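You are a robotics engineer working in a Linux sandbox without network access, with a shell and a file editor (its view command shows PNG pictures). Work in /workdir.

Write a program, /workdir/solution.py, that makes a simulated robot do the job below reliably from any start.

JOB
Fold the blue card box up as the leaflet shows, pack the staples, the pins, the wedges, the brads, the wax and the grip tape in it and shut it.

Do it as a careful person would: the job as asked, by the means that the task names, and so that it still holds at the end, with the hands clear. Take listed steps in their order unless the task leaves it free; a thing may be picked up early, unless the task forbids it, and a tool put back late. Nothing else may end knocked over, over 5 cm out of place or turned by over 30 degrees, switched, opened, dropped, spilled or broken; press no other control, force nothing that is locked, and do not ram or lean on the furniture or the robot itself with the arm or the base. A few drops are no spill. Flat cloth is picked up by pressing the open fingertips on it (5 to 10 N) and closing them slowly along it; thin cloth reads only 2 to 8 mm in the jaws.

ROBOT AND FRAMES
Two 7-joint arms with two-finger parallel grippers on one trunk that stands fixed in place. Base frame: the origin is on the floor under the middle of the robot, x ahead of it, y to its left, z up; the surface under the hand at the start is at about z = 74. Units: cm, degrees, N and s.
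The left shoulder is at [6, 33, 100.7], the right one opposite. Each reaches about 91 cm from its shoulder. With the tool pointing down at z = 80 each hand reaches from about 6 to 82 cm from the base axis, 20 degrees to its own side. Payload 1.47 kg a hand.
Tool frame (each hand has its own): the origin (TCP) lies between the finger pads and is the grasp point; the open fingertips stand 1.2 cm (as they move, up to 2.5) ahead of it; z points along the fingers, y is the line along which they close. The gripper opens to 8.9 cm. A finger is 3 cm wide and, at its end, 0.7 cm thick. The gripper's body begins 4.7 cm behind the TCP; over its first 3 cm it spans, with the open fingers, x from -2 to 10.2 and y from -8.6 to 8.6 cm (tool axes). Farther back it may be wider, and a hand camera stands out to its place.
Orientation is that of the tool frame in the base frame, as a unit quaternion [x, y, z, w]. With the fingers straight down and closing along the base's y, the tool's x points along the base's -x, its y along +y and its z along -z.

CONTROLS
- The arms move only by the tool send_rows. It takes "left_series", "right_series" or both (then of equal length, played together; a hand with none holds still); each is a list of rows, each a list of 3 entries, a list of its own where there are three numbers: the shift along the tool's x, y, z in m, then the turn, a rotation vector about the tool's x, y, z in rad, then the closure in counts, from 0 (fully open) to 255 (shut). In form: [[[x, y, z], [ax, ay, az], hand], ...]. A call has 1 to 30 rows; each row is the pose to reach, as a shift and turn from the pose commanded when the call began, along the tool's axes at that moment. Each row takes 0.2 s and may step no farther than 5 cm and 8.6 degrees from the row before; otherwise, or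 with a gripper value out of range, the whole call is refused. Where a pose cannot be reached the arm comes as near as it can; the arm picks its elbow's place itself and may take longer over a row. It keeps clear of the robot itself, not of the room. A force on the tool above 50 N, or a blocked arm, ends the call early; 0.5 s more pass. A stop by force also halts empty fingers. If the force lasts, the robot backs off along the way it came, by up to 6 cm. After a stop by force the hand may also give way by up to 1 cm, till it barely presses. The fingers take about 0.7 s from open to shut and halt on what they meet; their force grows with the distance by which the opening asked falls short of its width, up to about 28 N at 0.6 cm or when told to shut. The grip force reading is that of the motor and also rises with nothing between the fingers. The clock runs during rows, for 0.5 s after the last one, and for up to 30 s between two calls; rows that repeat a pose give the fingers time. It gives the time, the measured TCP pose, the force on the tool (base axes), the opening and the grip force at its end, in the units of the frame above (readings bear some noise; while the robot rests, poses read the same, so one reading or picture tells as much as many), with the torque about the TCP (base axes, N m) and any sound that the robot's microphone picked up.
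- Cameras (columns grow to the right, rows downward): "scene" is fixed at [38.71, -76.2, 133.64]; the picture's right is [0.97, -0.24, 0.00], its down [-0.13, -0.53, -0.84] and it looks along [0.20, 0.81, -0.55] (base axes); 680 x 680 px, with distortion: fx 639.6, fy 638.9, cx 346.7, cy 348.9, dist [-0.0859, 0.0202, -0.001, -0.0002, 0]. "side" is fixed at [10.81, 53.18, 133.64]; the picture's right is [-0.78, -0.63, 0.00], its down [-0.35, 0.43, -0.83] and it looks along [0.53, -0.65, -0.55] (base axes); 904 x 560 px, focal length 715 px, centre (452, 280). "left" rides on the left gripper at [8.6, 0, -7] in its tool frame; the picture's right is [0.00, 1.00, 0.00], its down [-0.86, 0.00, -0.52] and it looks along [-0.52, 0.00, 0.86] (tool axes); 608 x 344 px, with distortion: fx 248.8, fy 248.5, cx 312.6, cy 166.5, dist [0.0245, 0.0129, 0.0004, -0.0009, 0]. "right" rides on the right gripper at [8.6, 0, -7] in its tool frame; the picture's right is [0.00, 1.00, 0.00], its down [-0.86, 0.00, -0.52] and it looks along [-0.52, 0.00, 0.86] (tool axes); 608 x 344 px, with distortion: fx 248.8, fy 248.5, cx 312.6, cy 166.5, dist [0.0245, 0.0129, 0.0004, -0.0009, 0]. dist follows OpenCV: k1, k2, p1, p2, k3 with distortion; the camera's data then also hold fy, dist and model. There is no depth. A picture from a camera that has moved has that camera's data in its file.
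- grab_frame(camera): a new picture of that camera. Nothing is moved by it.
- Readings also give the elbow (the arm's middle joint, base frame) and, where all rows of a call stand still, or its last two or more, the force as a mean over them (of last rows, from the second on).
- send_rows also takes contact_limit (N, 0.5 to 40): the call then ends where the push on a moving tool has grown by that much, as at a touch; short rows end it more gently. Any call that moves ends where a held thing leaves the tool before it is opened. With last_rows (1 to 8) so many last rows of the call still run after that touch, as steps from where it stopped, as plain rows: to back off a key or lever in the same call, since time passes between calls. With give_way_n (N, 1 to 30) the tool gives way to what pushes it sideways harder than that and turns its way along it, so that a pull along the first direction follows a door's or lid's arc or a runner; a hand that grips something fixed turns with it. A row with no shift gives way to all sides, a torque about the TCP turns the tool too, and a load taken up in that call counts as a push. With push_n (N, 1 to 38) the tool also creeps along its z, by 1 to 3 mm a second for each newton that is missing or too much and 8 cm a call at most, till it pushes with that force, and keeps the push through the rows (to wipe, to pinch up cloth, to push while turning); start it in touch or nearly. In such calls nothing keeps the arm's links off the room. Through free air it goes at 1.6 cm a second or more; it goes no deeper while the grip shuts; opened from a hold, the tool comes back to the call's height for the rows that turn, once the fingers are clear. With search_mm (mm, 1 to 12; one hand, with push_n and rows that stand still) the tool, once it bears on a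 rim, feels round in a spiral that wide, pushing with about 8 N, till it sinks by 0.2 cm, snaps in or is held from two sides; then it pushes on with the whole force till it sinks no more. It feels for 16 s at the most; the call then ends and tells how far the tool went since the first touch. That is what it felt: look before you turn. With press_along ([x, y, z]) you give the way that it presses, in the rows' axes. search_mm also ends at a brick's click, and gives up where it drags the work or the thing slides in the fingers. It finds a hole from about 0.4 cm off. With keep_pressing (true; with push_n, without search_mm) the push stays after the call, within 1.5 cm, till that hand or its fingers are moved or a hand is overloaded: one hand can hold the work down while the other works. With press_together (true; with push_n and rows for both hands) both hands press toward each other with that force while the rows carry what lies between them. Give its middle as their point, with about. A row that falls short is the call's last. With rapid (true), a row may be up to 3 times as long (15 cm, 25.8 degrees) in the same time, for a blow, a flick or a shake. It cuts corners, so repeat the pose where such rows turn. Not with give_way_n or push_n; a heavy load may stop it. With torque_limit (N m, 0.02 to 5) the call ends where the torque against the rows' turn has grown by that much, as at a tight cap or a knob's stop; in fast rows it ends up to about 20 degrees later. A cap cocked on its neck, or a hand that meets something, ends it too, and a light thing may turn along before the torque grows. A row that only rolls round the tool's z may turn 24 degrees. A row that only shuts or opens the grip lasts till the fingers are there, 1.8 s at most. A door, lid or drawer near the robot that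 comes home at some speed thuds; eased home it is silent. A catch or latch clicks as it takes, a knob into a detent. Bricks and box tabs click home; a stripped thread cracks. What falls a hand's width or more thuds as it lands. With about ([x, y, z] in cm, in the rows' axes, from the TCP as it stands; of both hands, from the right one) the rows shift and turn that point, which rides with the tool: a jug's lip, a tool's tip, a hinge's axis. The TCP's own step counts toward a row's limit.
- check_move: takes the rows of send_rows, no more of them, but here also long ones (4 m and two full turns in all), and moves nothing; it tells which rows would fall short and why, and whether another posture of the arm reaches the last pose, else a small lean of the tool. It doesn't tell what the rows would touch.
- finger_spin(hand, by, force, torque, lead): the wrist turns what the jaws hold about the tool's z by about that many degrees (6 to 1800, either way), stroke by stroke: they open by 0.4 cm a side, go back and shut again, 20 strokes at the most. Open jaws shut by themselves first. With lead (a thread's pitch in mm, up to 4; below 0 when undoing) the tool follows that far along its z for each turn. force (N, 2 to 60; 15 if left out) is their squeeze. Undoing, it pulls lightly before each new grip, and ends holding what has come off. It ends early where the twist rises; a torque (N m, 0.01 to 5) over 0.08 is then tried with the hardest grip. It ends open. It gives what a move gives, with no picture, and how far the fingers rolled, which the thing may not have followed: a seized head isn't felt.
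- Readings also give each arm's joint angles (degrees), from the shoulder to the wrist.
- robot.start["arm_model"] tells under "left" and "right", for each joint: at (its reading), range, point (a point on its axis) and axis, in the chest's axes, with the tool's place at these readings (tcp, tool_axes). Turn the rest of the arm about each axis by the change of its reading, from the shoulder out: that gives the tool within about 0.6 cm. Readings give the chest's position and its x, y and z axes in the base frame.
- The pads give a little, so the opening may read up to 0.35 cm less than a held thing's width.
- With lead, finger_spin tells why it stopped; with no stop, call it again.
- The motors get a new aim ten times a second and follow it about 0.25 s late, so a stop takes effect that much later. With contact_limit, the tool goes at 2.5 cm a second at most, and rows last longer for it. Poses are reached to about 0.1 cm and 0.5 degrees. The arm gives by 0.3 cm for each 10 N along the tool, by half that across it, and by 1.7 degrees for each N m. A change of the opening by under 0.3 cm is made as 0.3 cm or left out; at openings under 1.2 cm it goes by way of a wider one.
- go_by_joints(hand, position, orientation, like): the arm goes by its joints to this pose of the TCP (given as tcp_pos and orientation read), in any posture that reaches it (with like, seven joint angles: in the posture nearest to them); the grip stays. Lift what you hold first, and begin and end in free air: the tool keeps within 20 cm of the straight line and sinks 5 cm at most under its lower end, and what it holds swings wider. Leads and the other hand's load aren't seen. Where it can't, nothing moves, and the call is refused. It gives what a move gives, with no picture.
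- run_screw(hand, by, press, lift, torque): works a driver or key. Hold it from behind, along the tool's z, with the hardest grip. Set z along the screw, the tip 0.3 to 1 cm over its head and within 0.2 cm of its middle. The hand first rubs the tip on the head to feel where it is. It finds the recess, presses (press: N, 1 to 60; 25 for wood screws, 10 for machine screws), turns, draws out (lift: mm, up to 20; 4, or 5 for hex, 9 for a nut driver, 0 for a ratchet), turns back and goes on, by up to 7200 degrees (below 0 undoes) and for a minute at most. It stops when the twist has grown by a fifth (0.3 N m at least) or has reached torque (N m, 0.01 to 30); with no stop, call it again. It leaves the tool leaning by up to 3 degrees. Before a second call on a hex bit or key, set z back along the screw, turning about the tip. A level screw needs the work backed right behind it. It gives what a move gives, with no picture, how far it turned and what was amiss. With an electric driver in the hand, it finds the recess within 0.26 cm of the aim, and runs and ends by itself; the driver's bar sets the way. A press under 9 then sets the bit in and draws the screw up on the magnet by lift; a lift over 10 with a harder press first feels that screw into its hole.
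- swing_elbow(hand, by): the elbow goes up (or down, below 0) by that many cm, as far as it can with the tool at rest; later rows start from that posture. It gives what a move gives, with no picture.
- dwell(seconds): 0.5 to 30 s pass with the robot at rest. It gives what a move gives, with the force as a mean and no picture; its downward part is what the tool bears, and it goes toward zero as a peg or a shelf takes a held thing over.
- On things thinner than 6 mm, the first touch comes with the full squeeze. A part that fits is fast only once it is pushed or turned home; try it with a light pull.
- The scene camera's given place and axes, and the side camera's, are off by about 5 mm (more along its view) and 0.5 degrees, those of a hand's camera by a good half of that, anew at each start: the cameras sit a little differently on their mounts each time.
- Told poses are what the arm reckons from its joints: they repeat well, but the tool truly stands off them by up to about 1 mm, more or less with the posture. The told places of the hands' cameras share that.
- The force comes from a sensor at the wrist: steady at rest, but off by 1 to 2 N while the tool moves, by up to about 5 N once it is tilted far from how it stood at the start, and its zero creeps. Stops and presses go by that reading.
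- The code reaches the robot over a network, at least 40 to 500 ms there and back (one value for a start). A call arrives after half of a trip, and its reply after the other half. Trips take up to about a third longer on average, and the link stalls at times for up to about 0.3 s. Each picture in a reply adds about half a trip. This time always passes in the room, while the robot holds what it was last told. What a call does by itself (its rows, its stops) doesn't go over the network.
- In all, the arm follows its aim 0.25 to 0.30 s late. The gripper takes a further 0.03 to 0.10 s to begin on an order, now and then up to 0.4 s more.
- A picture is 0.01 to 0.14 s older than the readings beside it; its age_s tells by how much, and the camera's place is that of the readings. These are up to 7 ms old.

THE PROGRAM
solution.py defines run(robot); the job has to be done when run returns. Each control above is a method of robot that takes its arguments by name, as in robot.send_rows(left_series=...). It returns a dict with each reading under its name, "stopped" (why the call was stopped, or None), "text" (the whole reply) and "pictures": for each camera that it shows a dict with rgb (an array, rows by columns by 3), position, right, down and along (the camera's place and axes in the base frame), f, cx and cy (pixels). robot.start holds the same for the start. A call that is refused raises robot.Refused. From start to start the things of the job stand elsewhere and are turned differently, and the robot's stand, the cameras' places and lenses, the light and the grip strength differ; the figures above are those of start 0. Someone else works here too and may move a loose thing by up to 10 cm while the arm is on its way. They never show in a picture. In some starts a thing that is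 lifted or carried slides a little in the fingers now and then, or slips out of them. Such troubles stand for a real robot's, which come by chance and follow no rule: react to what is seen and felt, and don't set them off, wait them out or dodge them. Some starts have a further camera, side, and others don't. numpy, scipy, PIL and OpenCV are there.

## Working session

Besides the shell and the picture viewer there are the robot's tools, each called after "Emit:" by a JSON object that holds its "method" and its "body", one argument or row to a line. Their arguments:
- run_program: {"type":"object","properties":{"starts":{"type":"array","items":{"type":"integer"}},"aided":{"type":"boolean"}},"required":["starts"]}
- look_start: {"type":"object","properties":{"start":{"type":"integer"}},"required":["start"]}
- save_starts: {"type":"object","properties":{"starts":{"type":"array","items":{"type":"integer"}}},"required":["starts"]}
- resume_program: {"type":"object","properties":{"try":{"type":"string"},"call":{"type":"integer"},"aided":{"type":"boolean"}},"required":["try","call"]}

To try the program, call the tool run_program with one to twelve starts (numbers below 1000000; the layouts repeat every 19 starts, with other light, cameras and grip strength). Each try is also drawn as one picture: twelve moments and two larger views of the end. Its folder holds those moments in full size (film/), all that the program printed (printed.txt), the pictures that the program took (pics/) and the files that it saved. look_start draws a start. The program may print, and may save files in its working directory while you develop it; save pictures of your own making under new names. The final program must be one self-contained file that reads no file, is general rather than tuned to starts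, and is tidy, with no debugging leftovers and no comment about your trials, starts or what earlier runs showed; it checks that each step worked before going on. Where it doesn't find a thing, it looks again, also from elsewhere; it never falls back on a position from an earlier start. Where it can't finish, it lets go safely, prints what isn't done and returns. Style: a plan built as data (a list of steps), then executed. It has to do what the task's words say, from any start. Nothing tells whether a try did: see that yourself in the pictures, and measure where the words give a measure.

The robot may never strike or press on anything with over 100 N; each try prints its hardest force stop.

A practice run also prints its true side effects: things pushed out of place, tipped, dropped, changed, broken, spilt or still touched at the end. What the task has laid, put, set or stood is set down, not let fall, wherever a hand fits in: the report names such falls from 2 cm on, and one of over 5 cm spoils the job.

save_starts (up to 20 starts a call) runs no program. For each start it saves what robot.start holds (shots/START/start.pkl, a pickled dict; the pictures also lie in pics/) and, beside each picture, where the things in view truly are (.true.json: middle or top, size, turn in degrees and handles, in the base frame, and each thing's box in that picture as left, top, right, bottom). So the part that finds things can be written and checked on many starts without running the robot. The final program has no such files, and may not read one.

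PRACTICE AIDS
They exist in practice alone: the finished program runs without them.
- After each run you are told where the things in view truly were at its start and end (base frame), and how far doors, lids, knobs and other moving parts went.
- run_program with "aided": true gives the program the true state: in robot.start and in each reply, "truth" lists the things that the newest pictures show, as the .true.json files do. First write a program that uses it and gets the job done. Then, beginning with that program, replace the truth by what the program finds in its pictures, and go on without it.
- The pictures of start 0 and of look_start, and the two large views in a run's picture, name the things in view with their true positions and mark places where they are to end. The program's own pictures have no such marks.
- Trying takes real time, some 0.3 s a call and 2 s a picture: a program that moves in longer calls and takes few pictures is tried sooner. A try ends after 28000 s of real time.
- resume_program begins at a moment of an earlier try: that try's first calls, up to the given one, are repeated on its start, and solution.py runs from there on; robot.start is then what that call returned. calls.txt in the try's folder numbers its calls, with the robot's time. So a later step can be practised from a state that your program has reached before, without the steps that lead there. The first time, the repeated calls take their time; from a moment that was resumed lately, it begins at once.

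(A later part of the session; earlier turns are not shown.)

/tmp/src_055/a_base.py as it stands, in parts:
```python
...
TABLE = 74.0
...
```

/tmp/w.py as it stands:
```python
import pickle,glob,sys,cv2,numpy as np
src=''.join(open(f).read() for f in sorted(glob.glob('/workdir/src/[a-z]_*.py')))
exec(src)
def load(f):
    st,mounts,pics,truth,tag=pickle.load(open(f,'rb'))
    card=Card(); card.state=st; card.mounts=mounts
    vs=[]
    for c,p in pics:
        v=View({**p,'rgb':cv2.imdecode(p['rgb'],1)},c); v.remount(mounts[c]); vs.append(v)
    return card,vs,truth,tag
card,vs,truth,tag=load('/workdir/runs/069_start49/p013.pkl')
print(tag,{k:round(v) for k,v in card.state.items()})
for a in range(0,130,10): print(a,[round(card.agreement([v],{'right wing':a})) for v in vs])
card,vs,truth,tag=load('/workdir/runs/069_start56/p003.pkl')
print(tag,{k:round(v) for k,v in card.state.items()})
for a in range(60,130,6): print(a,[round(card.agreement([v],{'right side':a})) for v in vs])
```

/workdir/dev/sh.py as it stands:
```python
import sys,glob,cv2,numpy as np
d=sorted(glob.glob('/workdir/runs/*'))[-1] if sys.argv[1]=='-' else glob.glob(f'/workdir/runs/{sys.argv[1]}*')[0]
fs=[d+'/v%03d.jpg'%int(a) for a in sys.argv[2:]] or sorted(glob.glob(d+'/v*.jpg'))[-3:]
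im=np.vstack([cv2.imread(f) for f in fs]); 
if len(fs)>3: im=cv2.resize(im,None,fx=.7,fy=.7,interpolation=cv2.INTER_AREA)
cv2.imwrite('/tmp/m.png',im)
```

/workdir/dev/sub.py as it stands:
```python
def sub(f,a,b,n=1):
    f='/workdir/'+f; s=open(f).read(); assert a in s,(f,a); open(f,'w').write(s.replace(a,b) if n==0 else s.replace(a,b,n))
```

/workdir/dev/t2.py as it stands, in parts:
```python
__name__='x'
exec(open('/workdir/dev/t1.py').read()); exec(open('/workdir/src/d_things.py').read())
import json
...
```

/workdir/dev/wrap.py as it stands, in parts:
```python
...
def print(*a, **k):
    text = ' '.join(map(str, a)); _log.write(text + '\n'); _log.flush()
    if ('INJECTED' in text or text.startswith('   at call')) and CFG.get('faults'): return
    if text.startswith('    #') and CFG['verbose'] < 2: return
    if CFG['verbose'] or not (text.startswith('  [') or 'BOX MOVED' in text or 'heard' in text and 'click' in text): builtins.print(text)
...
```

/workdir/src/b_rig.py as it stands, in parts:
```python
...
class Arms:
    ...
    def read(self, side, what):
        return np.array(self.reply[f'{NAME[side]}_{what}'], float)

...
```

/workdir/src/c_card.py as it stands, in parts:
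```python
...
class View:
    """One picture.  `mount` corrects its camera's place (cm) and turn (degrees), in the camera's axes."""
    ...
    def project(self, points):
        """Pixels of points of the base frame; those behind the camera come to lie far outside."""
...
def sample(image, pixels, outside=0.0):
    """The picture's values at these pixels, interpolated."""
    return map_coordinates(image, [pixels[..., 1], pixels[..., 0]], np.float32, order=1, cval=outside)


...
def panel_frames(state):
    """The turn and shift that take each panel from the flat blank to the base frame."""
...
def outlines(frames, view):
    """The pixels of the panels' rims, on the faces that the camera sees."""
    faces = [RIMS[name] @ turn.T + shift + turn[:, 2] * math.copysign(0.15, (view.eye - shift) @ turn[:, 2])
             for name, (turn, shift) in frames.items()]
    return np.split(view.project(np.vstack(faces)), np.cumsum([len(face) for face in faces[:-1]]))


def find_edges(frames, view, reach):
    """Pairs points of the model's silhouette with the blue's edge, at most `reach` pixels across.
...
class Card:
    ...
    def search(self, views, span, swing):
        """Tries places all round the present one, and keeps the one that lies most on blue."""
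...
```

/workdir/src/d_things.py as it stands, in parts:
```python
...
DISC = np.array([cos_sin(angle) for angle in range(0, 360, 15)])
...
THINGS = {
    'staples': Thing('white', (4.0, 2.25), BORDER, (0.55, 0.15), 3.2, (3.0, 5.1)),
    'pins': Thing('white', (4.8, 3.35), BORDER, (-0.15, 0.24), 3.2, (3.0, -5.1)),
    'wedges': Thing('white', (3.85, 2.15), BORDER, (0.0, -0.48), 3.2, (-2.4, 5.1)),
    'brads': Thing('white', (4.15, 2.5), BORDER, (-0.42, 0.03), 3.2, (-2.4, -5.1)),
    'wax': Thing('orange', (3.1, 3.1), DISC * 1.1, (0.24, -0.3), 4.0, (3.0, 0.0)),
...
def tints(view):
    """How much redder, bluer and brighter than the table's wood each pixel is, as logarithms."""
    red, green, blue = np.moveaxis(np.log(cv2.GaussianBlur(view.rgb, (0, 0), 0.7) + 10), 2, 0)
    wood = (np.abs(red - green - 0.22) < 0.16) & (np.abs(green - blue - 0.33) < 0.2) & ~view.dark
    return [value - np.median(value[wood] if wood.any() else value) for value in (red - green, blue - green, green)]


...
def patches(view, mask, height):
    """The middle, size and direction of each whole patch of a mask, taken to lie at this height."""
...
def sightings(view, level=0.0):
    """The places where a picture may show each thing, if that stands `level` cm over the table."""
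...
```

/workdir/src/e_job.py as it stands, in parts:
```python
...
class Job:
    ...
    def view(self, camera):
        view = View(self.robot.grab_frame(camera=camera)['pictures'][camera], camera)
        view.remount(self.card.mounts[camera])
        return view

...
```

View /tmp/m.png

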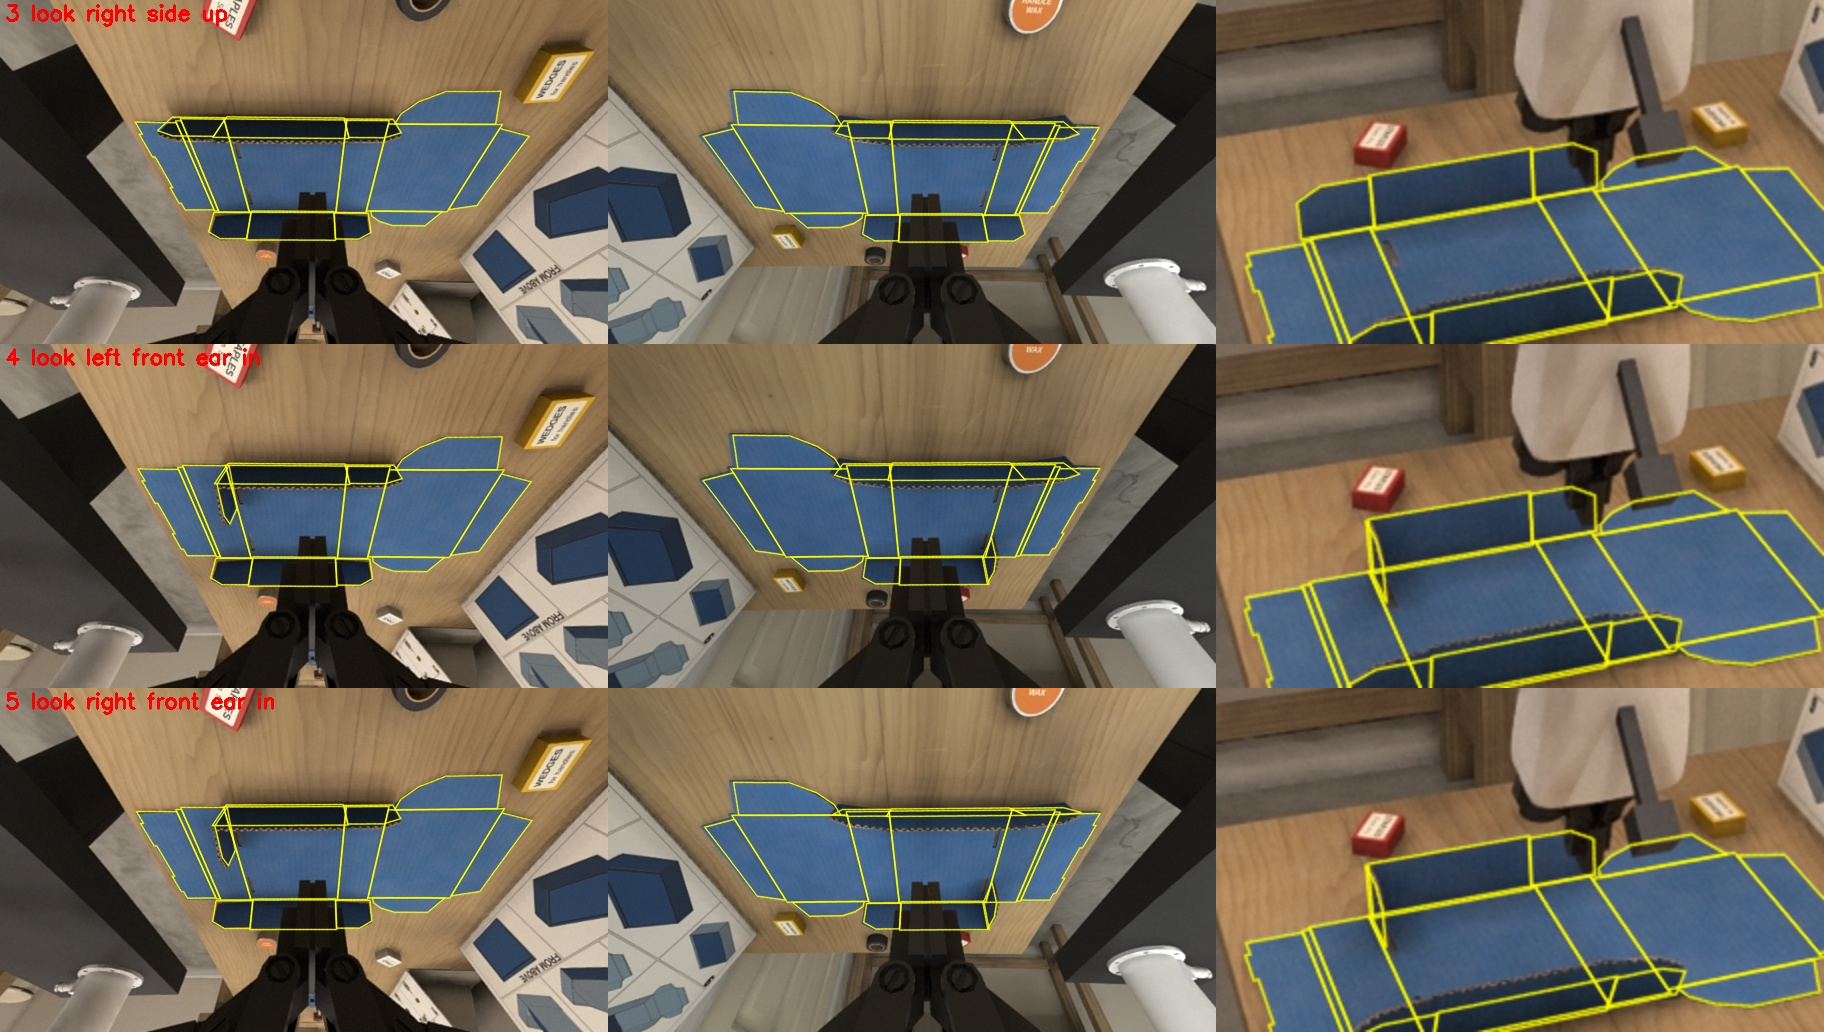

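```bash
cd /workdir; grep -v "^    #" runs/072_start57/log.txt | cut -c1-200; python3 dev/sh.py 072_start57 2 12 23
```

```text
  [18 t=22 v1] find the blank: q=0.86 err(0.0,0.0,0) at(52,-10,8)
  [55 t=104 v2] left side up: q=0.79 err(0.0,0.0,0) at(52,-10,8) ls=120/83
   at call 55, step from 18, v2: check:666
Trouble in "fold the left side up": the left side is at 120 degrees
  [59 t=106 v3] left side up: q=0.85 err(0.0,0.1,0) at(52,-10,8) ls=84/83
  [95 t=186 v4] right side up: q=0.82 err(-0.0,0.1,0) at(52,-10,8) ls=81/83 rs=81/83
  [119 t=230 v5] left front ear in: q=0.80 err(0.0,0.2,0) at(52,-10,8) ls=83/84 lfe=90/85 rs=81/83
  [142 t=272 v6] right front ear in: q=0.81 err(-0.0,0.1,0) at(52,-10,8) ls=84/84 lfe=88/85 rs=82/83 rfe=86/84
  [176 t=342 v7] front wall up: q=0.70 err(0.0,0.1,0) at(53,-10,8) fw=41 wt=9 iw=21 ls=79/82 lfe=92/85 rs=80/82 rfe=86/84
   heard[199] click, click
  [209 t=411 v8] inner wall in: q=0.82 err(0.0,0.1,0) at(53,-10,8) fw=89 wt=95/80 iw=91/98 ls=89/89 lfe=92/90 rs=88/89 rfe=86/90
  [228 t=442 v9] press the tabs home: q=0.81 err(-0.0,-0.0,0) at(53,-10,8) wt=90/83 iw=90/96
  [247 t=479 v10] left back ear in: q=0.79 err(-0.0,0.0,0) at(53,-10,8) wt=90/82 iw=90/97
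  [266 t=516 v11] right back ear in: q=0.80 err(-0.0,0.1,-0) at(53,-10,9) wt=90/80 iw=90/99 rbe=88/87
   BOX MOVED [274] t=528.1 [-0.4 -0.2  2.1  0. ]
   BOX MOVED [276] t=535.1 [ 0.4  0.2 -1.9  0. ]
 ?[289 t=557 v12] back wall up: q=0.55 err(0.0,-0.1,1) at(52,-10,10) bw=85/84 lid=4/6 rbe=88
  [309 t=604 v13] left wing in: q=0.76 err(0.2,-0.1,-0) at(52,-10,9) bw=83/81 lid=6/8 lw=103/91 rbe=88/89
  [326 t=643 v14] right wing in: q=0.69 err(0.2,-0.2,-1) at(52,-10,8) bw=83/81 lid=6/8 lw=111/91 rbe=88/89 rw=105/92
  [344 t=677 v15] tuck in: q=0.69 err(0.1,-0.1,0) at(53,-10,9) bw=42 tuck=55 lw=96/91 rbe=88/87 rw=94/92
  [348 t=680 v16] turn the box back: q=0.69 err(0.1,-0.1,-0) at(53,-10,9) bw=41 tuck=55 lw=91/91 rbe=88/87 rw=94/92
  [367 t=711 v17] press the tabs home again: q=0.70 err(0.1,-0.0,1) at(53,-10,9) bw=39 tuck=53 lw=92/91 rbe=88/86 rw=94/92
  [393 t=750 v18] pack the staples: q=0.70 err(0.0,-0.1,1) at(53,-10,9) bw=39 tuck=54 lw=91/91 rbe=88/86 rw=94/92
   at call 405, step from 393, v18: pack:1249>move:1488>move:199>play:1526>play:228>check_load:241
Trouble in "pack the pins": it has slipped out of the fingers
  [410 t=776 v19] pack the pins: q=0.69 err(-0.0,-0.0,1) at(53,-10,9) bw=39 tuck=54 lw=91/91 rbe=88/86 rw=94/92
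  [436 t=813 v20] pack the pins: q=0.71 err(-0.0,-0.1,1) at(53,-10,9) bw=39 tuck=54 lw=92/91 rbe=88/86 rw=94/92
  [462 t=853 v21] pack the wedges: q=0.68 err(-0.0,-0.1,1) at(53,-10,9) bw=39 tuck=54 lw=91/91 rbe=88/86 rw=94/92
  [488 t=893 v22] pack the brads: q=0.69 err(0.0,-0.0,1) at(53,-10,9) bw=39 tuck=54 lw=91/91 rbe=88/86 rw=94/92
  [514 t=932 v23] pack the wax: q=0.73 err(0.0,-0.0,1) at(53,-10,9) bw=39 tuck=54 lw=92/91 rbe=88/86 rw=94/92
   BOX MOVED [517] t=943.1 [-1.1  1.5  0.  14. ]
   at call 536, step from 514, v23: pack:1229>find:1223
Trouble in "pack the grip tape": the grip tape cannot be found
  [544 t=990 v24] pack the grip tape: q=0.74 err(0.1,-0.0,0) at(52,-8,22) bw=37 tuck=55 lw=92/91 rbe=92/86 rw=93/92
  [570 t=1033 v25] pack the grip tape: q=0.70 err(0.1,-0.0,0) at(52,-8,22) bw=37 tuck=54 lw=92/91 rbe=92/86 rw=94/92
  [607 t=1128 v26] shut the lid: q=0.78 err(-0.0,-0.1,-0) at(52,-9,23) bw=85 lid=95/93 lw=92/91 rbe=92/89 rw=94/92
The box is folded, packed and shut.
end: bw=90 lid=93 tuck=85 wt=85
calls 607 sim 1128 real 1116
```

View /tmp/m.png

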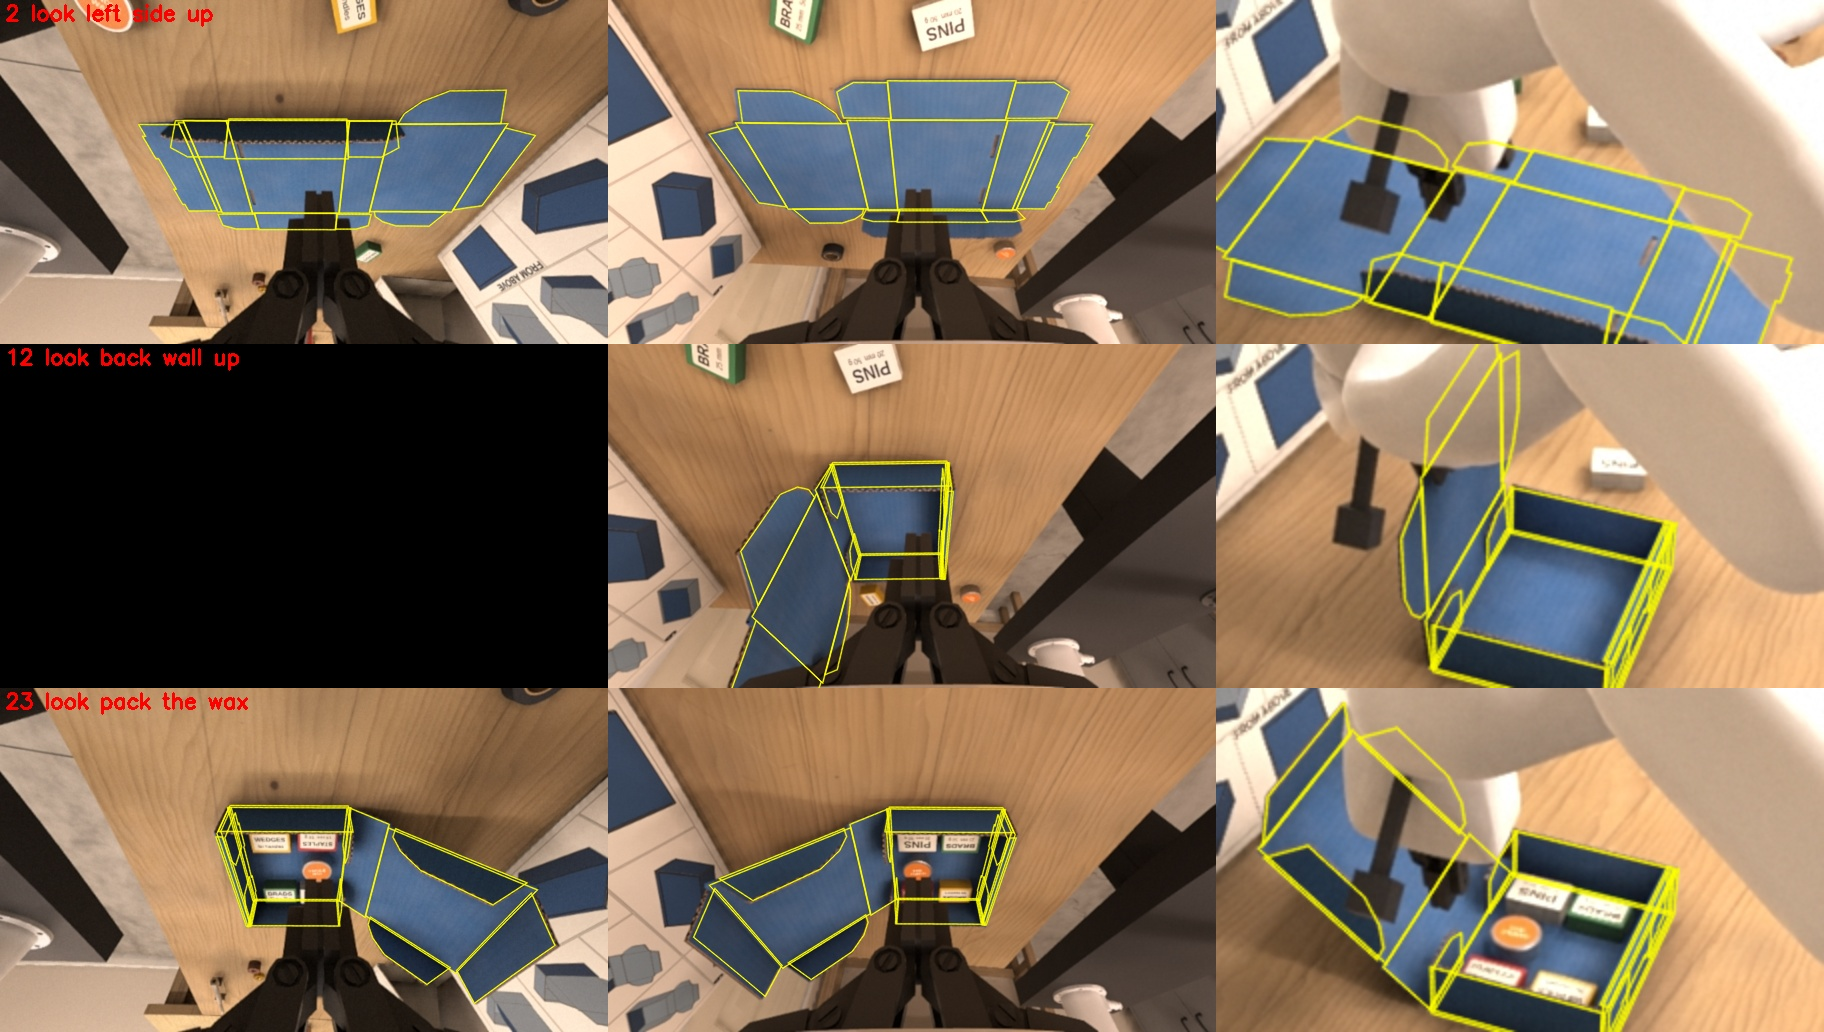

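```bash
cd /workdir; grep -n "" runs/072_start57/log.txt | sed -n '/pack the wax: q/,/v25/p' | cut -c1-190 | head -40; sed -n 515,519p runs/072_start57/calls.txt | cut -c1-200; ls runs/072_start57 runs/072_start57/pics | head -20 | tr '\n' ' '
```

```text
357:  [514 t=932 v23] pack the wax: q=0.73 err(0.0,-0.0,1) at(53,-10,9) bw=39 tuck=54 lw=92/91 rbe=88/86 rw=94/92
358:    #515 hover_over:1184 l [ 2.92 20.98 16.97] d[-0.08 -0.02 -0.03] F[ 0. -0.  0.] w0.00 g17 r [  2.84 -13.97  17.01] d[-0.15  0.03  0.01] F[ 1. -0.  1.] w0.00 g18
359:   BOX MOVED [517] t=943.1 [-1.1  1.5  0.  14. ]
360:    #517 hover_over:1187 l [ 2.9  20.98 17.01] d[-0.1  -0.02  0.01] F[-0. -1.  0.] w0.00 g16 r [27.49 -0.03  9.94] d[ 0.02 -0.1  -0.06] F[-0. -1.  0.] w6.39 g0
361:    #518 hover_over:1190 l [ 2.9  20.99 17.01] d[-0.1  -0.01  0.01] F[-0. -0.  0.] w0.00 g17 r [27.48  0.07  8.96] d[ 0.01  0.   -0.04] F[ 1. -1.  1.] w6.39 g0
362:    #520 hover_over:1207 l [ 2.9 21.  17. ] d[-0.1 -0.  -0. ] F[-0. -0.  0.] w0.00 g16 r [  1.92 -17.03  15.96] d[-0.08 -0.03 -0.04] F[ 0. -1.  0.] w6.39 g0
363:    #521 find:1216 l [ 2.91 17.97 17.04] d[-0.09 -0.03  0.04] F[ 0. -0.  0.] w0.00 g16 r [  3.01 -18.    16.97] d[ 0.01 -0.   -0.03] F[ 0. -0.  1.] w0.00 g19
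364:    #522 find:1217 l [-2.06 16.94 21.97] d[-0.06 -0.06 -0.03] F[-3.  1.  0.] w0.00 g17 r [ -1.99 -16.97  22.01] d[0.01 0.03 0.01] F[-0. -1.  0.] w0.00 g19
365:    #525 find:1216 l [ 2.89 18.03 16.99] d[-0.11  0.03 -0.01] F[-0. -0.  0.] w0.00 g16 r [  2.99 -18.02  16.97] d[-0.01 -0.02 -0.03] F[ 1. -0.  1.] w0.00 g19
366:    #526 find:1217 l [11.95 19.98 26.98] d[-0.05 -0.02 -0.02] F[-3.  1.  0.] w0.00 g17 r [ 11.98 -19.99  27.01] d[-0.02  0.01  0.01] F[ 0. -1.  1.] w0.00 g19
367:    #529 find:1216 l [ 2.95 17.97 17.04] d[-0.05 -0.03  0.04] F[ 0. -0.  0.] w0.00 g17 r [  3.01 -17.96  17.  ] d[ 0.01  0.04 -0.  ] F[ 0. -1.  1.] w0.00 g18
368:    #530 find:1217 l [-12.05  13.96  24.01] d[-0.05 -0.04  0.01] F[-3.  1.  1.] w0.00 g16 r [-12.01 -13.97  23.93] d[-0.01  0.03 -0.07] F[-0. -1.  0.] w0.00 g19
369:    #533 find:1216 l [ 2.98 17.96 16.95] d[-0.02 -0.04 -0.05] F[-0. -0.  0.] w0.00 g17 r [  2.98 -17.94  16.96] d[-0.02  0.06 -0.04] F[ 0. -1.  1.] w0.00 g18
370:    #534 find:1217 l [ 3.93 26.98 25.95] d[-0.07 -0.02 -0.05] F[-3.  1.  0.] w0.00 g16 r [  3.97 -27.    25.99] d[-0.03  0.   -0.01] F[-0. -1.  0.] w0.00 g19
371:   at call 536, step from 514, v23: pack:1229>find:1223
372:Trouble in "pack the grip tape": the grip tape cannot be found
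373:    #537 look:638 l [ 2.98 13.91 17.  ] d[-0.02 -0.09 -0.  ] F[-0. -0.  0.] w0.00 g17 r [  3.06 -13.96  16.97] d[ 0.06  0.04 -0.03] F[ 0. -0.  1.] w0.00 g19
374:    #541 look:638 l [ 2.92 13.97 17.02] d[-0.08 -0.03  0.02] F[-0.  0.  0.] w0.00 g16 r [  3.02 -13.92  17.01] d[0.02 0.08 0.01] F[ 0. -0.  1.] w0.00 g19
375:  [544 t=990 v24] pack the grip tape: q=0.74 err(0.1,-0.0,0) at(52,-8,22) bw=37 tuck=55 lw=92/91 rbe=92/86 rw=93/92
376:    #545 hover_over:1184 l [ 2.97 13.91 17.02] d[-0.08 -0.04  0.02] F[-1.  0.  1.] w0.00 g16 r [  3.04 -20.99  17.  ] d[ 0.04  0.01 -0.  ] F[-0. -0.  1.] w0.00 g18
377:    #547 hover_over:1187 l [23.87 14.05 10.01] d[0.11 0.13 0.01] F[-1. -1.  0.] w6.44 g0 r [  3.   -20.96  16.99] d[-0.    0.04 -0.01] F[ 0. -1.  1.] w0.00 g18
378:    #548 hover_over:1190 l [23.79 13.91  9.01] d[ 0.03 -0.01  0.01] F[-1. -0.  0.] w6.44 g0 r [  3.   -20.96  16.98] d[-0.    0.04 -0.02] F[ 0. -1.  1.] w0.00 g19
379:    #550 hover_over:1190 l [24.28 13.77  4.05] d[ 0.03 -0.01  0.05] F[-0. -1.  0.] w6.44 g0 r [  3.   -20.96  16.98] d[-0.    0.04 -0.02] F[ 0. -1.  1.] w0.00 g19
380:    #552 pack:1234 l [24.28 13.76  4.05] d[-0.02 -0.01  0.05] F[-0. -0.  0.] w6.44 g0 r [  3.   -20.96  16.98] d[-0.    0.04 -0.02] F[ 0. -1.  1.] w0.00 g18
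381:    #553 pack:1235 l [24.24 13.82  0.93] d[-0.05  0.05  0.03] F[-0. -0.  0.] w6.39 g0 r [  3.   -20.96  16.98] d[-0.    0.04 -0.02] F[-0. -1.  1.] w0.00 g19
382:    #554 pack:1238 l [24.25 13.78  0.94] d[-0.04  0.01  0.04] F[-1. -1.  0.] w3.93 g18 r [  3.   -20.96  16.98] d[-0.    0.04 -0.02] F[ 0. -1.  1.] w0.00 g19
383:    #555 pack:1247 l [ 1.99 17.04  7.25] d[-0.01  0.04  0.05] F[-1. -1.  0.] w3.93 g18 r [  3.   -20.96  16.98] d[-0.    0.04 -0.02] F[ 0. -1.  1.] w0.00 g19
384:    #556 pack:1249 l [-2.43  0.03  7.24] d[-0.03  0.03  0.04] F[-0. -1.  0.] w3.93 g18 r [  3.   -20.96  16.98] d[-0.    0.04 -0.02] F[ 0. -1.  1.] w0.00 g19
385:    #560 pack:1254 l [-2.42  0.01  3.67] d[-0.02  0.01  0.07] F[-0. -0.  0.] w3.93 g18 r [  3.   -20.96  16.98] d[-0.    0.04 -0.02] F[ 0. -1.  1.] w0.00 g19
386:    #561 pack:1255 l [-2.35 -0.01  1.15] d[-0.   -0.    0.05] F[-1. -0.  1.] w3.93 g18 r [  3.   -20.96  16.98] d[-0.    0.04 -0.02] F[ 0. -1.  1.] w0.00 g18
387:    #562 pack:1259 l [-2.35  0.    1.12] d[0.   0.01 0.02] F[-1. -0.  0.] w4.52 g0 r [  3.   -20.96  16.98] d[-0.    0.04 -0.02] F[ 0. -1.  1.] w0.00 g19
388:    #563 pack:1260 l [-2.38  0.02  4.5 ] d[-0.03  0.02  0.  ] F[-0. -0.  0.] w4.52 g0 r [  3.   -20.96  16.98] d[-0.    0.04 -0.02] F[ 0. -0.  1.] w0.00 g18
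389:    #564 pack:1261 l [-2.34  0.03  8.98] d[ 0.01  0.04 -0.02] F[-1. -0.  0.] w6.92 g0 r [  3.   -20.96  16.98] d[-0.    0.04 -0.02] F[ 0. -1.  1.] w0.00 g19
390:    #566 pack:1263 l [-2.34  0.09 13.94] d[ 0.01  0.09 -0.06] F[-1. -1. -0.] w6.92 g0 r [  3.01 -20.96  16.97] d[ 0.01  0.04 -0.03] F[ 0. -0.  1.] w0.00 g19
391:    #567 look:638 l [ 3.07 14.02 16.96] d[ 0.07  0.02 -0.04] F[-0. -0.  0.] w0.00 g17 r [  3.03 -13.96  16.99] d[ 0.03  0.04 -0.01] F[ 0. -0.  1.] w0.00 g18
392:  [570 t=1033 v25] pack the grip tape: q=0.70 err(0.1,-0.0,0) at(52,-8,22) bw=37 tuck=54 lw=92/91 rbe=92/86 rw=94/92
515 933.5 s send_rows
516 937.9 s go_by_joints
517 943.1 s send_rows
518 945.5 s send_rows
519 945.5 s grab_frame
runs/072_start57: calls.txt film film.png log.txt p001.pkl p002.pkl p003.pkl p004.pkl p005.pkl p006.pkl p007.pkl p008.pkl p009.pkl p010.pkl p011.pkl p012.pkl p013.pkl p014.pkl p015.pkl 
```

```bash
cd /workdir; ls runs/072_start57/pics | wc -l; ls runs/072_start57/pics | tail -60 | grep png | tr '\n' ' '; cat dev/pic.py; grep -n grab runs/072_start57/calls.txt | awk '{print $1}' | tr '\n' ' ' | tail -c 400
```

```text
352
555_right.png 559_left.png 560_right.png 563_left.png 564_right.png 567_left.png 568_right.png 572_left.png 573_right.png 575_left.png 576_right.png 577_scene.png 579_left.png 580_right.png 581_scene.png 586_left.png 588_left.png 594_left.png 595_right.png 596_scene.png 602_left.png 605_left.png 606_right.png 607_scene.png 611_left.png 612_right.png 613_scene.png 643_left.png 644_right.png 645_scene.png import sys,glob,cv2,numpy as np
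d=glob.glob(f'/workdir/runs/{sys.argv[1]}')[0]
ims=[]
for a in sys.argv[2:]:
    f=glob.glob(f'{d}/pics/{a}*.png')[0]; im=cv2.imread(f)
    if im.shape[0]!=344: im=cv2.resize(im[200:585],(608,344),interpolation=cv2.INTER_AREA)
    cv2.putText(im,f.split('/')[-1],(5,20),0,.6,(0,0,255),2); ims.append(im)
if len(ims)%2: ims.append(0*ims[0])
cv2.imwrite('/tmp/m.png',np.vstack([np.hstack(ims[i:i+2]) for i in range(0,len(ims),2)]))
461:461 462:462 467:467 469:469 475:475 476:476 477:477 483:483 486:486 487:487 488:488 493:493 495:495 501:501 502:502 503:503 509:509 512:512 513:513 514:514 519:519 523:523 524:524 527:527 528:528 531:531 532:532 535:535 536:536 538:538 539:539 540:540 542:542 543:543 544:544 549:549 551:551 557:557 558:558 559:559 565:565 568:568 569:569 570:570 574:574 575:575 576:576 605:605 606:606 607:607 
```

```bash
cd /workdir; python3 dev/pic.py 072_start57 555 559 563 572 586 588; cat > /tmp/w5.py <<'E'
exec(open('/tmp/w.py').read().split("card,vs,truth,tag=load('/workdir/runs/069_start49")[0])
import json
def loadpic(f):
    j=json.load(open(f[:-4]+'.json')); 
    p={k:(np.array(v) if isinstance(v,list) else v) for k,v in j.items()}; p['rgb']=cv2.imread(f)[:,:,::-1]
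    return View(p,f.split('_')[-1][:-4])
if __name__=='__main__':
  for f in sorted(glob.glob('/workdir/runs/072_start57/pics/*.png')):
    n=int(f.split('/')[-1][:3])
    if 'scene' in f or 'side' in f or not (n<25 or 550<n<590): continue
    v=loadpic(f); s=sightings(v)
    px=v.project(np.array([68.8,13.6,75.5]))
    print(f.split('/')[-1], px.round(), [(round(x.doubt,2),x.at[:2].round(1)) for x in s['grip tape']])
E
python3 /tmp/w5.py
```

```text
000_left.png [286. 230.] []
000_right.png [615. 168.] []
005_left.png [315.  41.] []
006_right.png [141.  40.] [(np.float64(0.23), array([68.8, 13.5]))]
009_left.png [251. -10.] []
010_right.png [-57. -29.] []
013_left.png [555. -29.] []
014_right.png [225. 260.] [(np.float64(1.27), array([31.2, 15.8])), (np.float64(0.47), array([68.9, 12.3]))]
017_left.png [544.  -9.] []
018_right.png [224. 257.] [(np.float64(0.45), array([68.9, 12.3]))]
555_right.png [  82. -780.] []
559_left.png [283.  21.] []
560_right.png [ 7. 14.] []
563_left.png [308. 134.] []
564_right.png [ 31. 134.] []
567_left.png [263. -45.] []
568_right.png [ 44. -55.] []
572_left.png [355.  79.] []
573_right.png [-40.  72.] []
575_left.png [534.  -9.] []
576_right.png [227. 258.] [(np.float64(1.25), array([73. , 34.3]))]
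579_left.png [538.  80.] [(np.float64(0.36), array([68.8, 14.3]))]
580_right.png [191. 238.] []
586_left.png [317. 152.] [(np.float64(0.26), array([69. , 14.1]))]
588_left.png [309. 190.] [(np.float64(0.33), array([69.1, 14. ]))]
```

View /tmp/m.png

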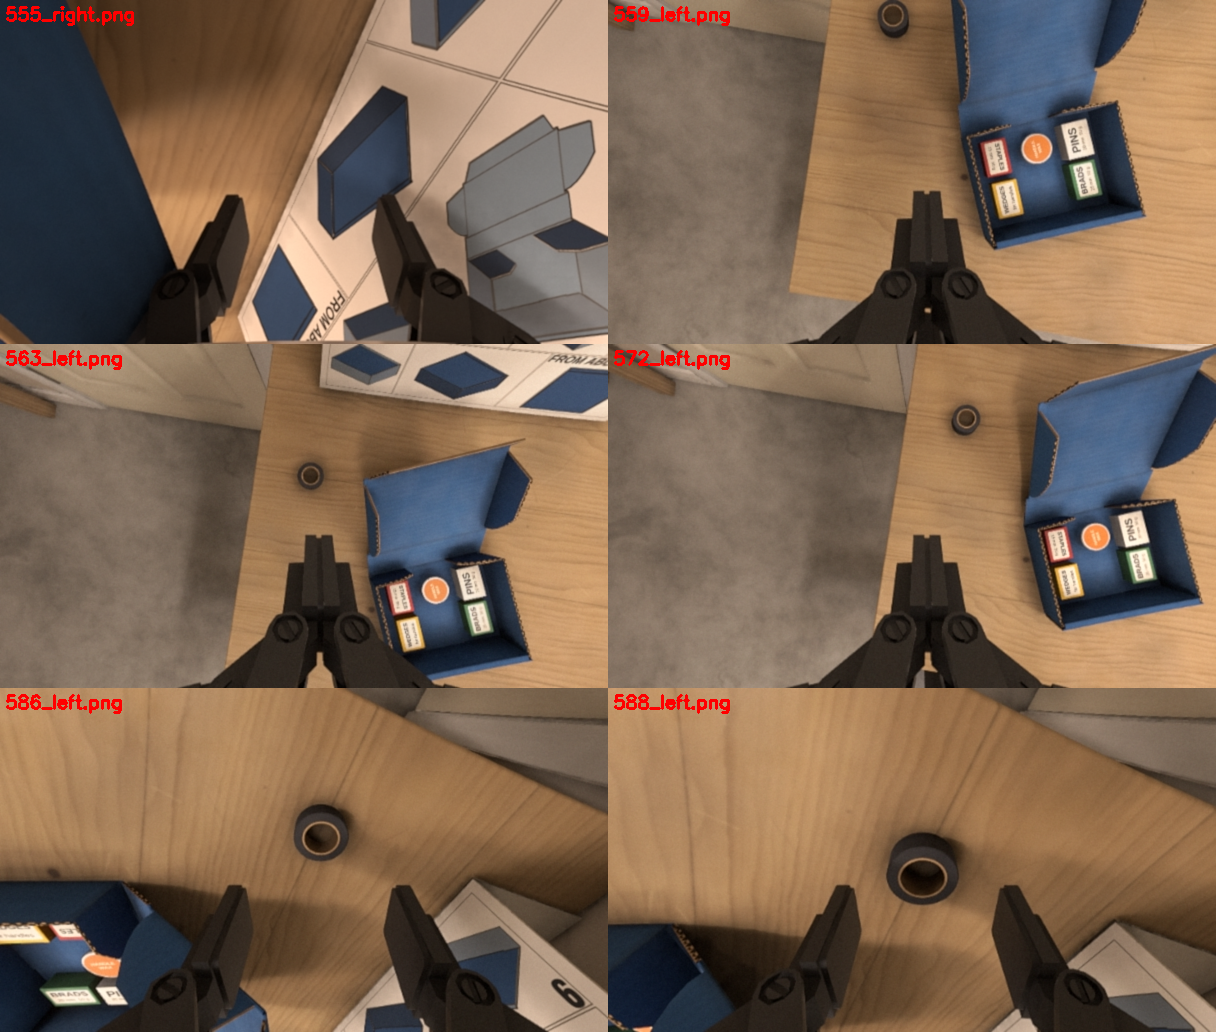

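```bash
cd /workdir; ls shots | tr '\n' ' '; ls shots/0 shots/0/pics | tr '\n' ' '; cat > dev/sight.py <<'E'
# sightings on saved run pictures; usage: sight.py SRC RUNGLOB...
import pickle,glob,sys,cv2,json,re,numpy as np, collections
exec(''.join(open(f).read() for f in sorted(glob.glob(sys.argv[1]+'/[a-z]_*.py'))))
def loadpic(f):
    j=json.load(open(f[:-4]+'.json'))
    p={k:(np.array(v) if isinstance(v,list) else v) for k,v in j.items()}; p['rgb']=cv2.imread(f)[:,:,::-1]
    return View(p,f.split('_')[-1][:-4])
LAY={}
for d in glob.glob('/workdir/shots/*'):
    n=int(d.split('/')[-1])%19
    for f in glob.glob(d+'/**/*.true.json',recursive=True):
        j=json.load(open(f)); j=j if isinstance(j,list) else j.get('things',j)
        for t in j:
            if t['name'] in THINGS or t['name']=='blue card box': LAY.setdefault(n,{})[t['name']]=np.array(t['centre'])
res=[]
for pat in sys.argv[2:]:
  for d in sorted(glob.glob(f'/workdir/runs/{pat}*')):
    L=LAY[int(d.split('start')[-1])%19]; log=open(d+'/log.txt').read()
    odd={n for n in THINGS if f'{n} moved' in log or f'"pack the {n}": it has slipped' in log or n not in L}
    m=re.search(r'\[(\d+) t=\d+ v\d+\] press the tabs home again',log); first=int(m.group(1)) if m else 999
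    for f in sorted(glob.glob(d+'/pics/*.png')):
        if 'scene' in f or 'side' in f: continue
        v=loadpic(f); s=sightings(v); k=int(f.split('/')[-1][:3])
        for n in THINGS:
            if n in odd: continue
            for x in s[n]:
                if np.linalg.norm(x.at[:2]-L['blue card box'][:2])>50: continue
                dist=np.linalg.norm(x.at[:2]-L[n][:2]); intray=np.linalg.norm(x.at[:2]-L['blue card box'][:2])<10 and k>first
                held=np.linalg.norm(x.at-v.eye)<26 and k>first
                res.append((f[14:],n,'true' if dist<2.5 else 'tray' if intray or held else 'false',x.doubt,x.at[:2].round(1),dist))
pickle.dump(res,open('/tmp/sight_%s.pkl'%sys.argv[1].split('/')[-1],'wb'))
for n in THINGS:
    t=np.array([r[3] for r in res if r[1]==n and r[2]=='true']); fl=np.array([r[3] for r in res if r[1]==n and r[2]=='false'])
    print(n,'true',np.histogram(t,[0,.4,.6,.8,1,1.1,1.2,1.4])[0],'false',np.histogram(fl,[0,.4,.6,.8,1,1.1,1.2,1.4])[0])
E
rm -rf /tmp/src_old; cp -r src /tmp/src_old; python3 - <<'E'
exec(open('/workdir/dev/sub.py').read())
sub('src/d_things.py', """    wood = (np.abs(red - green - 0.22) < 0.16) & (np.abs(green - blue - 0.33) < 0.2) & ~view.dark
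    return [value - np.median(value[wood] if wood.any() else value) for value in (red - green, blue - green, green)]
""", """    wood = (np.abs(red - green - 0.22) < 0.18) & (np.abs(green - blue - 0.35) < 0.23) & ~view.dark
    wood |= not wood.any()
    # In warm light the floor looks brown as well, but it stays the greyer of the two.
    wood &= green - blue > np.percentile((green - blue)[wood], 80) - 0.12
    return [value - np.median(value[wood]) for value in (red - green, blue - green, green)]
""")
E
(time python3 dev/sight.py /tmp/src_old 062 069 072 > /tmp/old.txt & python3 dev/sight.py src 062 069 072 > /tmp/new.txt; wait); cat /tmp/old.txt; echo; cat /tmp/new.txt
```

```text
0 1 10 11 12 13 14 15 16 17 18 2 3 4 5 6 7 8 9 shots/0: pics start.pkl  shots/0/pics: 000_left.json 000_left.png 000_left.true.json 000_right.json 000_right.png 000_right.true.json 000_scene.json 000_scene.png 000_scene.true.json 000_side.json 000_side.png 000_side.true.json staples true [296  97  48  57  18  26  29] false [0 0 0 0 0 0 0]
pins true [187  90  80  70  31  15  47] false [ 2  7 57 17  9 16 42]
wedges true [185  98  74 100  55  75  74] false [0 0 0 0 0 0 8]
brads true [226 107  96  23  10   7  10] false [ 0  0  0 12 14 15 63]
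wax true [263 208  83  30   6   2  10] false [ 0  0  3  9 16 38 95]
grip tape true [322  91  40  63  10  11  14] false [ 0  0  2  2  3  8 24]

staples true [296  98  47  54  18  26  32] false [0 0 0 0 0 0 0]
pins true [186  92  79  70  34  12  44] false [ 2  7 57 18  7 17 41]
wedges true [186  96  75 107  51  75  70] false [0 0 0 0 0 0 6]
brads true [224 110  88  24   9   6  11] false [ 0  0  0 12 12 14 65]
wax true [262 210  83  29   6   1   9] false [ 0  0  2 10 15 40 92]
grip tape true [319  95  35  59  10  10   9] false [ 0  0  0  3  4  5 23]
real	1m46.071s
user	1m38.547s
sys	0m5.588s
```

```bash
cd /workdir; cat > /tmp/w6.py <<'E'
exec(open('/tmp/w5.py').read().replace("__name__=='__main__'","0"))
for n in ('559_left','563_left','572_left'):
    v=loadpic(f'/workdir/runs/072_start57/pics/{n}.png'); red,blue,bright=tints(v)
    top=np.array([68.8,13.8,75.8])
    ring=v.project(top+np.pad(DISC*1.7,((0,0),(0,1))))
    print(n,'ring red',np.percentile(sample(red,ring),[10,50,90]).round(2),'blue',np.percentile(sample(blue,ring),[10,50,90]).round(2),'bright',np.percentile(sample(bright,ring),[10,50,90]).round(2), [(round(x.doubt,2)) for x in sightings(v)['grip tape']])
    m=(bright < -0.5) & (blue > 0) & (red > -0.33)
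    print([(np.round(a,1),b.round(1)) for a,b,c in patches(v,m,1.1) if abs(a[0]-68.8)<4 and abs(a[1]-14)<4])
import collections
res=pickle.load(open('/tmp/sight_src.pkl','rb'))
c=collections.defaultdict(list)
for r in res:
    if r[2]=='false' and r[3]<1.1: c[(r[1],int(r[0].split('start')[1].split('/')[0])%19,tuple((r[4]/3).round()*3))].append((round(r[3],2),r[0].split('/')[-1][:3]))
for k in sorted(c): print(k[0],k[1],*map(int,k[2]),len(c[k]),min(c[k]))
E
python3 /tmp/w6.py | sed 's/np.float64//g'
```

```text
559_left ring red [-0.11 -0.02  0.04] blue [-0.04  0.09  0.27] bright [-1.32 -0.88 -0.55] []
[]
563_left ring red [-0.07 -0.02  0.02] blue [0.01 0.08 0.16] bright [-0.84 -0.58 -0.43] [(0.14)]
[(array([69.3, 13.3]), array([4.3, 4.2]))]
572_left ring red [-0.09 -0.03  0.05] blue [-0.02  0.08  0.23] bright [-1.04 -0.78 -0.49] [(0.39)]
[(array([69.3, 13.3]), array([4.5, 4.4]))]
brads 0 33 -24 1 ((0.92), '146')
brads 1 30 18 1 ((0.94), '117')
brads 4 48 -18 1 ((1.08), '010')
brads 5 39 15 2 ((0.85), '166')
brads 6 33 21 2 ((0.85), '163')
brads 8 27 -3 1 ((0.97), '109')
brads 8 27 0 1 ((1.03), '134')
brads 9 36 -15 1 ((1.06), '410')
brads 9 39 -12 5 ((1.06), '405')
brads 10 24 24 1 ((1.07), '009')
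brads 11 36 -27 1 ((1.01), '437')
brads 12 30 3 1 ((0.9), '465')
brads 12 33 -21 2 ((0.97), '142')
brads 12 33 3 1 ((0.88), '467')
brads 13 36 3 2 ((0.95), '117')
brads 18 24 -12 1 ((0.95), '291')
grip tape 0 72 33 1 ((1.08), '576')
grip tape 0 78 -9 1 ((0.98), '549')
grip tape 11 36 -27 1 ((0.98), '069')
grip tape 11 54 33 1 ((1.09), '407')
grip tape 12 51 6 1 ((1.07), '028')
grip tape 12 54 -30 1 ((1.0), '071')
grip tape 18 48 36 1 ((1.1), '551')
pins 1 51 -24 1 ((0.57), '071')
pins 2 30 12 1 ((0.59), '234')
pins 2 33 9 1 ((0.99), '452')
pins 4 39 -18 17 ((0.57), '265')
pins 6 33 21 2 ((0.4), '160')
pins 6 63 -18 11 ((0.66), '465')
pins 7 48 -42 1 ((0.78), '549')
pins 7 51 -30 2 ((0.79), '386')
pins 8 27 33 1 ((1.01), '528')
pins 9 36 -15 1 ((1.05), '462')
pins 9 39 -12 1 ((1.09), '465')
pins 10 24 -18 1 ((0.8), '383')
pins 10 63 -6 1 ((1.08), '280')
pins 11 21 -6 2 ((0.63), '220')
pins 11 36 -18 26 ((0.63), '593')
pins 11 54 18 1 ((1.0), '200')
pins 12 33 -33 1 ((0.69), '493')
pins 12 33 -12 2 ((0.26), '537')
pins 13 33 12 1 ((1.0), '375')
pins 13 60 -33 2 ((0.72), '314')
pins 14 33 -3 1 ((1.03), '270')
pins 14 36 -15 1 ((0.92), '150')
pins 14 36 6 1 ((1.0), '025')
pins 16 45 -27 1 ((0.59), '371')
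pins 16 48 -39 1 ((0.95), '571')
pins 17 24 -9 1 ((0.63), '341')
pins 17 24 18 3 ((0.36), '440')
pins 17 24 27 1 ((1.03), '009')
pins 18 33 -15 5 ((0.68), '239')
wax 3 45 -51 3 ((0.66), '234')
wax 6 39 -36 7 ((0.95), '417')
wax 10 42 -33 1 ((1.05), '383')
wax 11 42 -39 3 ((0.94), '622')
wax 11 42 -36 5 ((1.04), '656')
wax 14 54 -39 2 ((1.05), '447')
wax 15 39 -48 2 ((0.87), '071')
wax 15 39 -45 4 ((1.03), '255')
```

```bash
cd /workdir; cat > /tmp/w7.py <<'E'
exec(open('/tmp/w.py').read().split("card,vs,truth,tag=load('/workdir/runs/069_start49")[0])
ims=[]
for f in ('072_start57/p003','072_start57/p012','072_start57/p016'):
    card,vs,T,tag=load(f'/workdir/runs/{f}.pkl'); fr=panel_frames(card.state); row=[]
    for v in vs:
        r,g,b=np.moveaxis(v.rgb,2,0); hue=(b-r)/(b+r+1)
        num,nor,edge,n=find_edges(fr,v,3); px=np.vstack(outlines(fr,v)); miss=((px[num]-edge)*nor).sum(1)
        print(f,v.camera,'median blue hue',np.median(hue[(v.evidence>0)&~v.dark]).round(2),'sought',n,'found',len(num),'good',(np.abs(miss)<1.8).sum(),'mean miss',miss.mean().round(2))
        im=(v.rgb[:,:,::-1]*0.6).astype(np.uint8).copy(); im[v.evidence>0]+=np.uint8([90,40,0]); im[v.evidence==0]+=np.uint8([0,0,70])
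        for e in edge: cv2.circle(im,tuple(int(x) for x in e.round()),1,(0,255,0),-1)
        if v.camera=='scene':
            c=v.project(np.array([card.state['x']+3,card.state['y'],TABLE+6])); x,y=int(np.clip(c[0]-304,0,72)),int(np.clip(c[1]-172,0,336)); im=im[y:y+344,x:x+608]
        row.append(im)
    while len(row)<3: row.insert(0,0*row[0])
    ims.append(np.hstack(row))
cv2.imwrite('/tmp/m.png',np.vstack(ims))
E
python3 /tmp/w7.py
```

```text
072_start57/p003 left median blue hue 0.26 sought 173 found 169 good 167 mean miss -0.07
072_start57/p003 right median blue hue 0.23 sought 222 found 176 good 161 mean miss -0.5
072_start57/p003 scene median blue hue 0.26 sought 116 found 110 good 109 mean miss -0.03
072_start57/p012 right median blue hue 0.24 sought 113 found 43 good 34 mean miss -0.25
072_start57/p012 scene median blue hue 0.26 sought 109 found 92 good 87 mean miss 0.4
072_start57/p016 left median blue hue 0.27 sought 115 found 107 good 106 mean miss 0.01
072_start57/p016 right median blue hue 0.24 sought 178 found 101 good 89 mean miss -0.13
072_start57/p016 scene median blue hue 0.27 sought 124 found 108 good 96 mean miss 0.58
```

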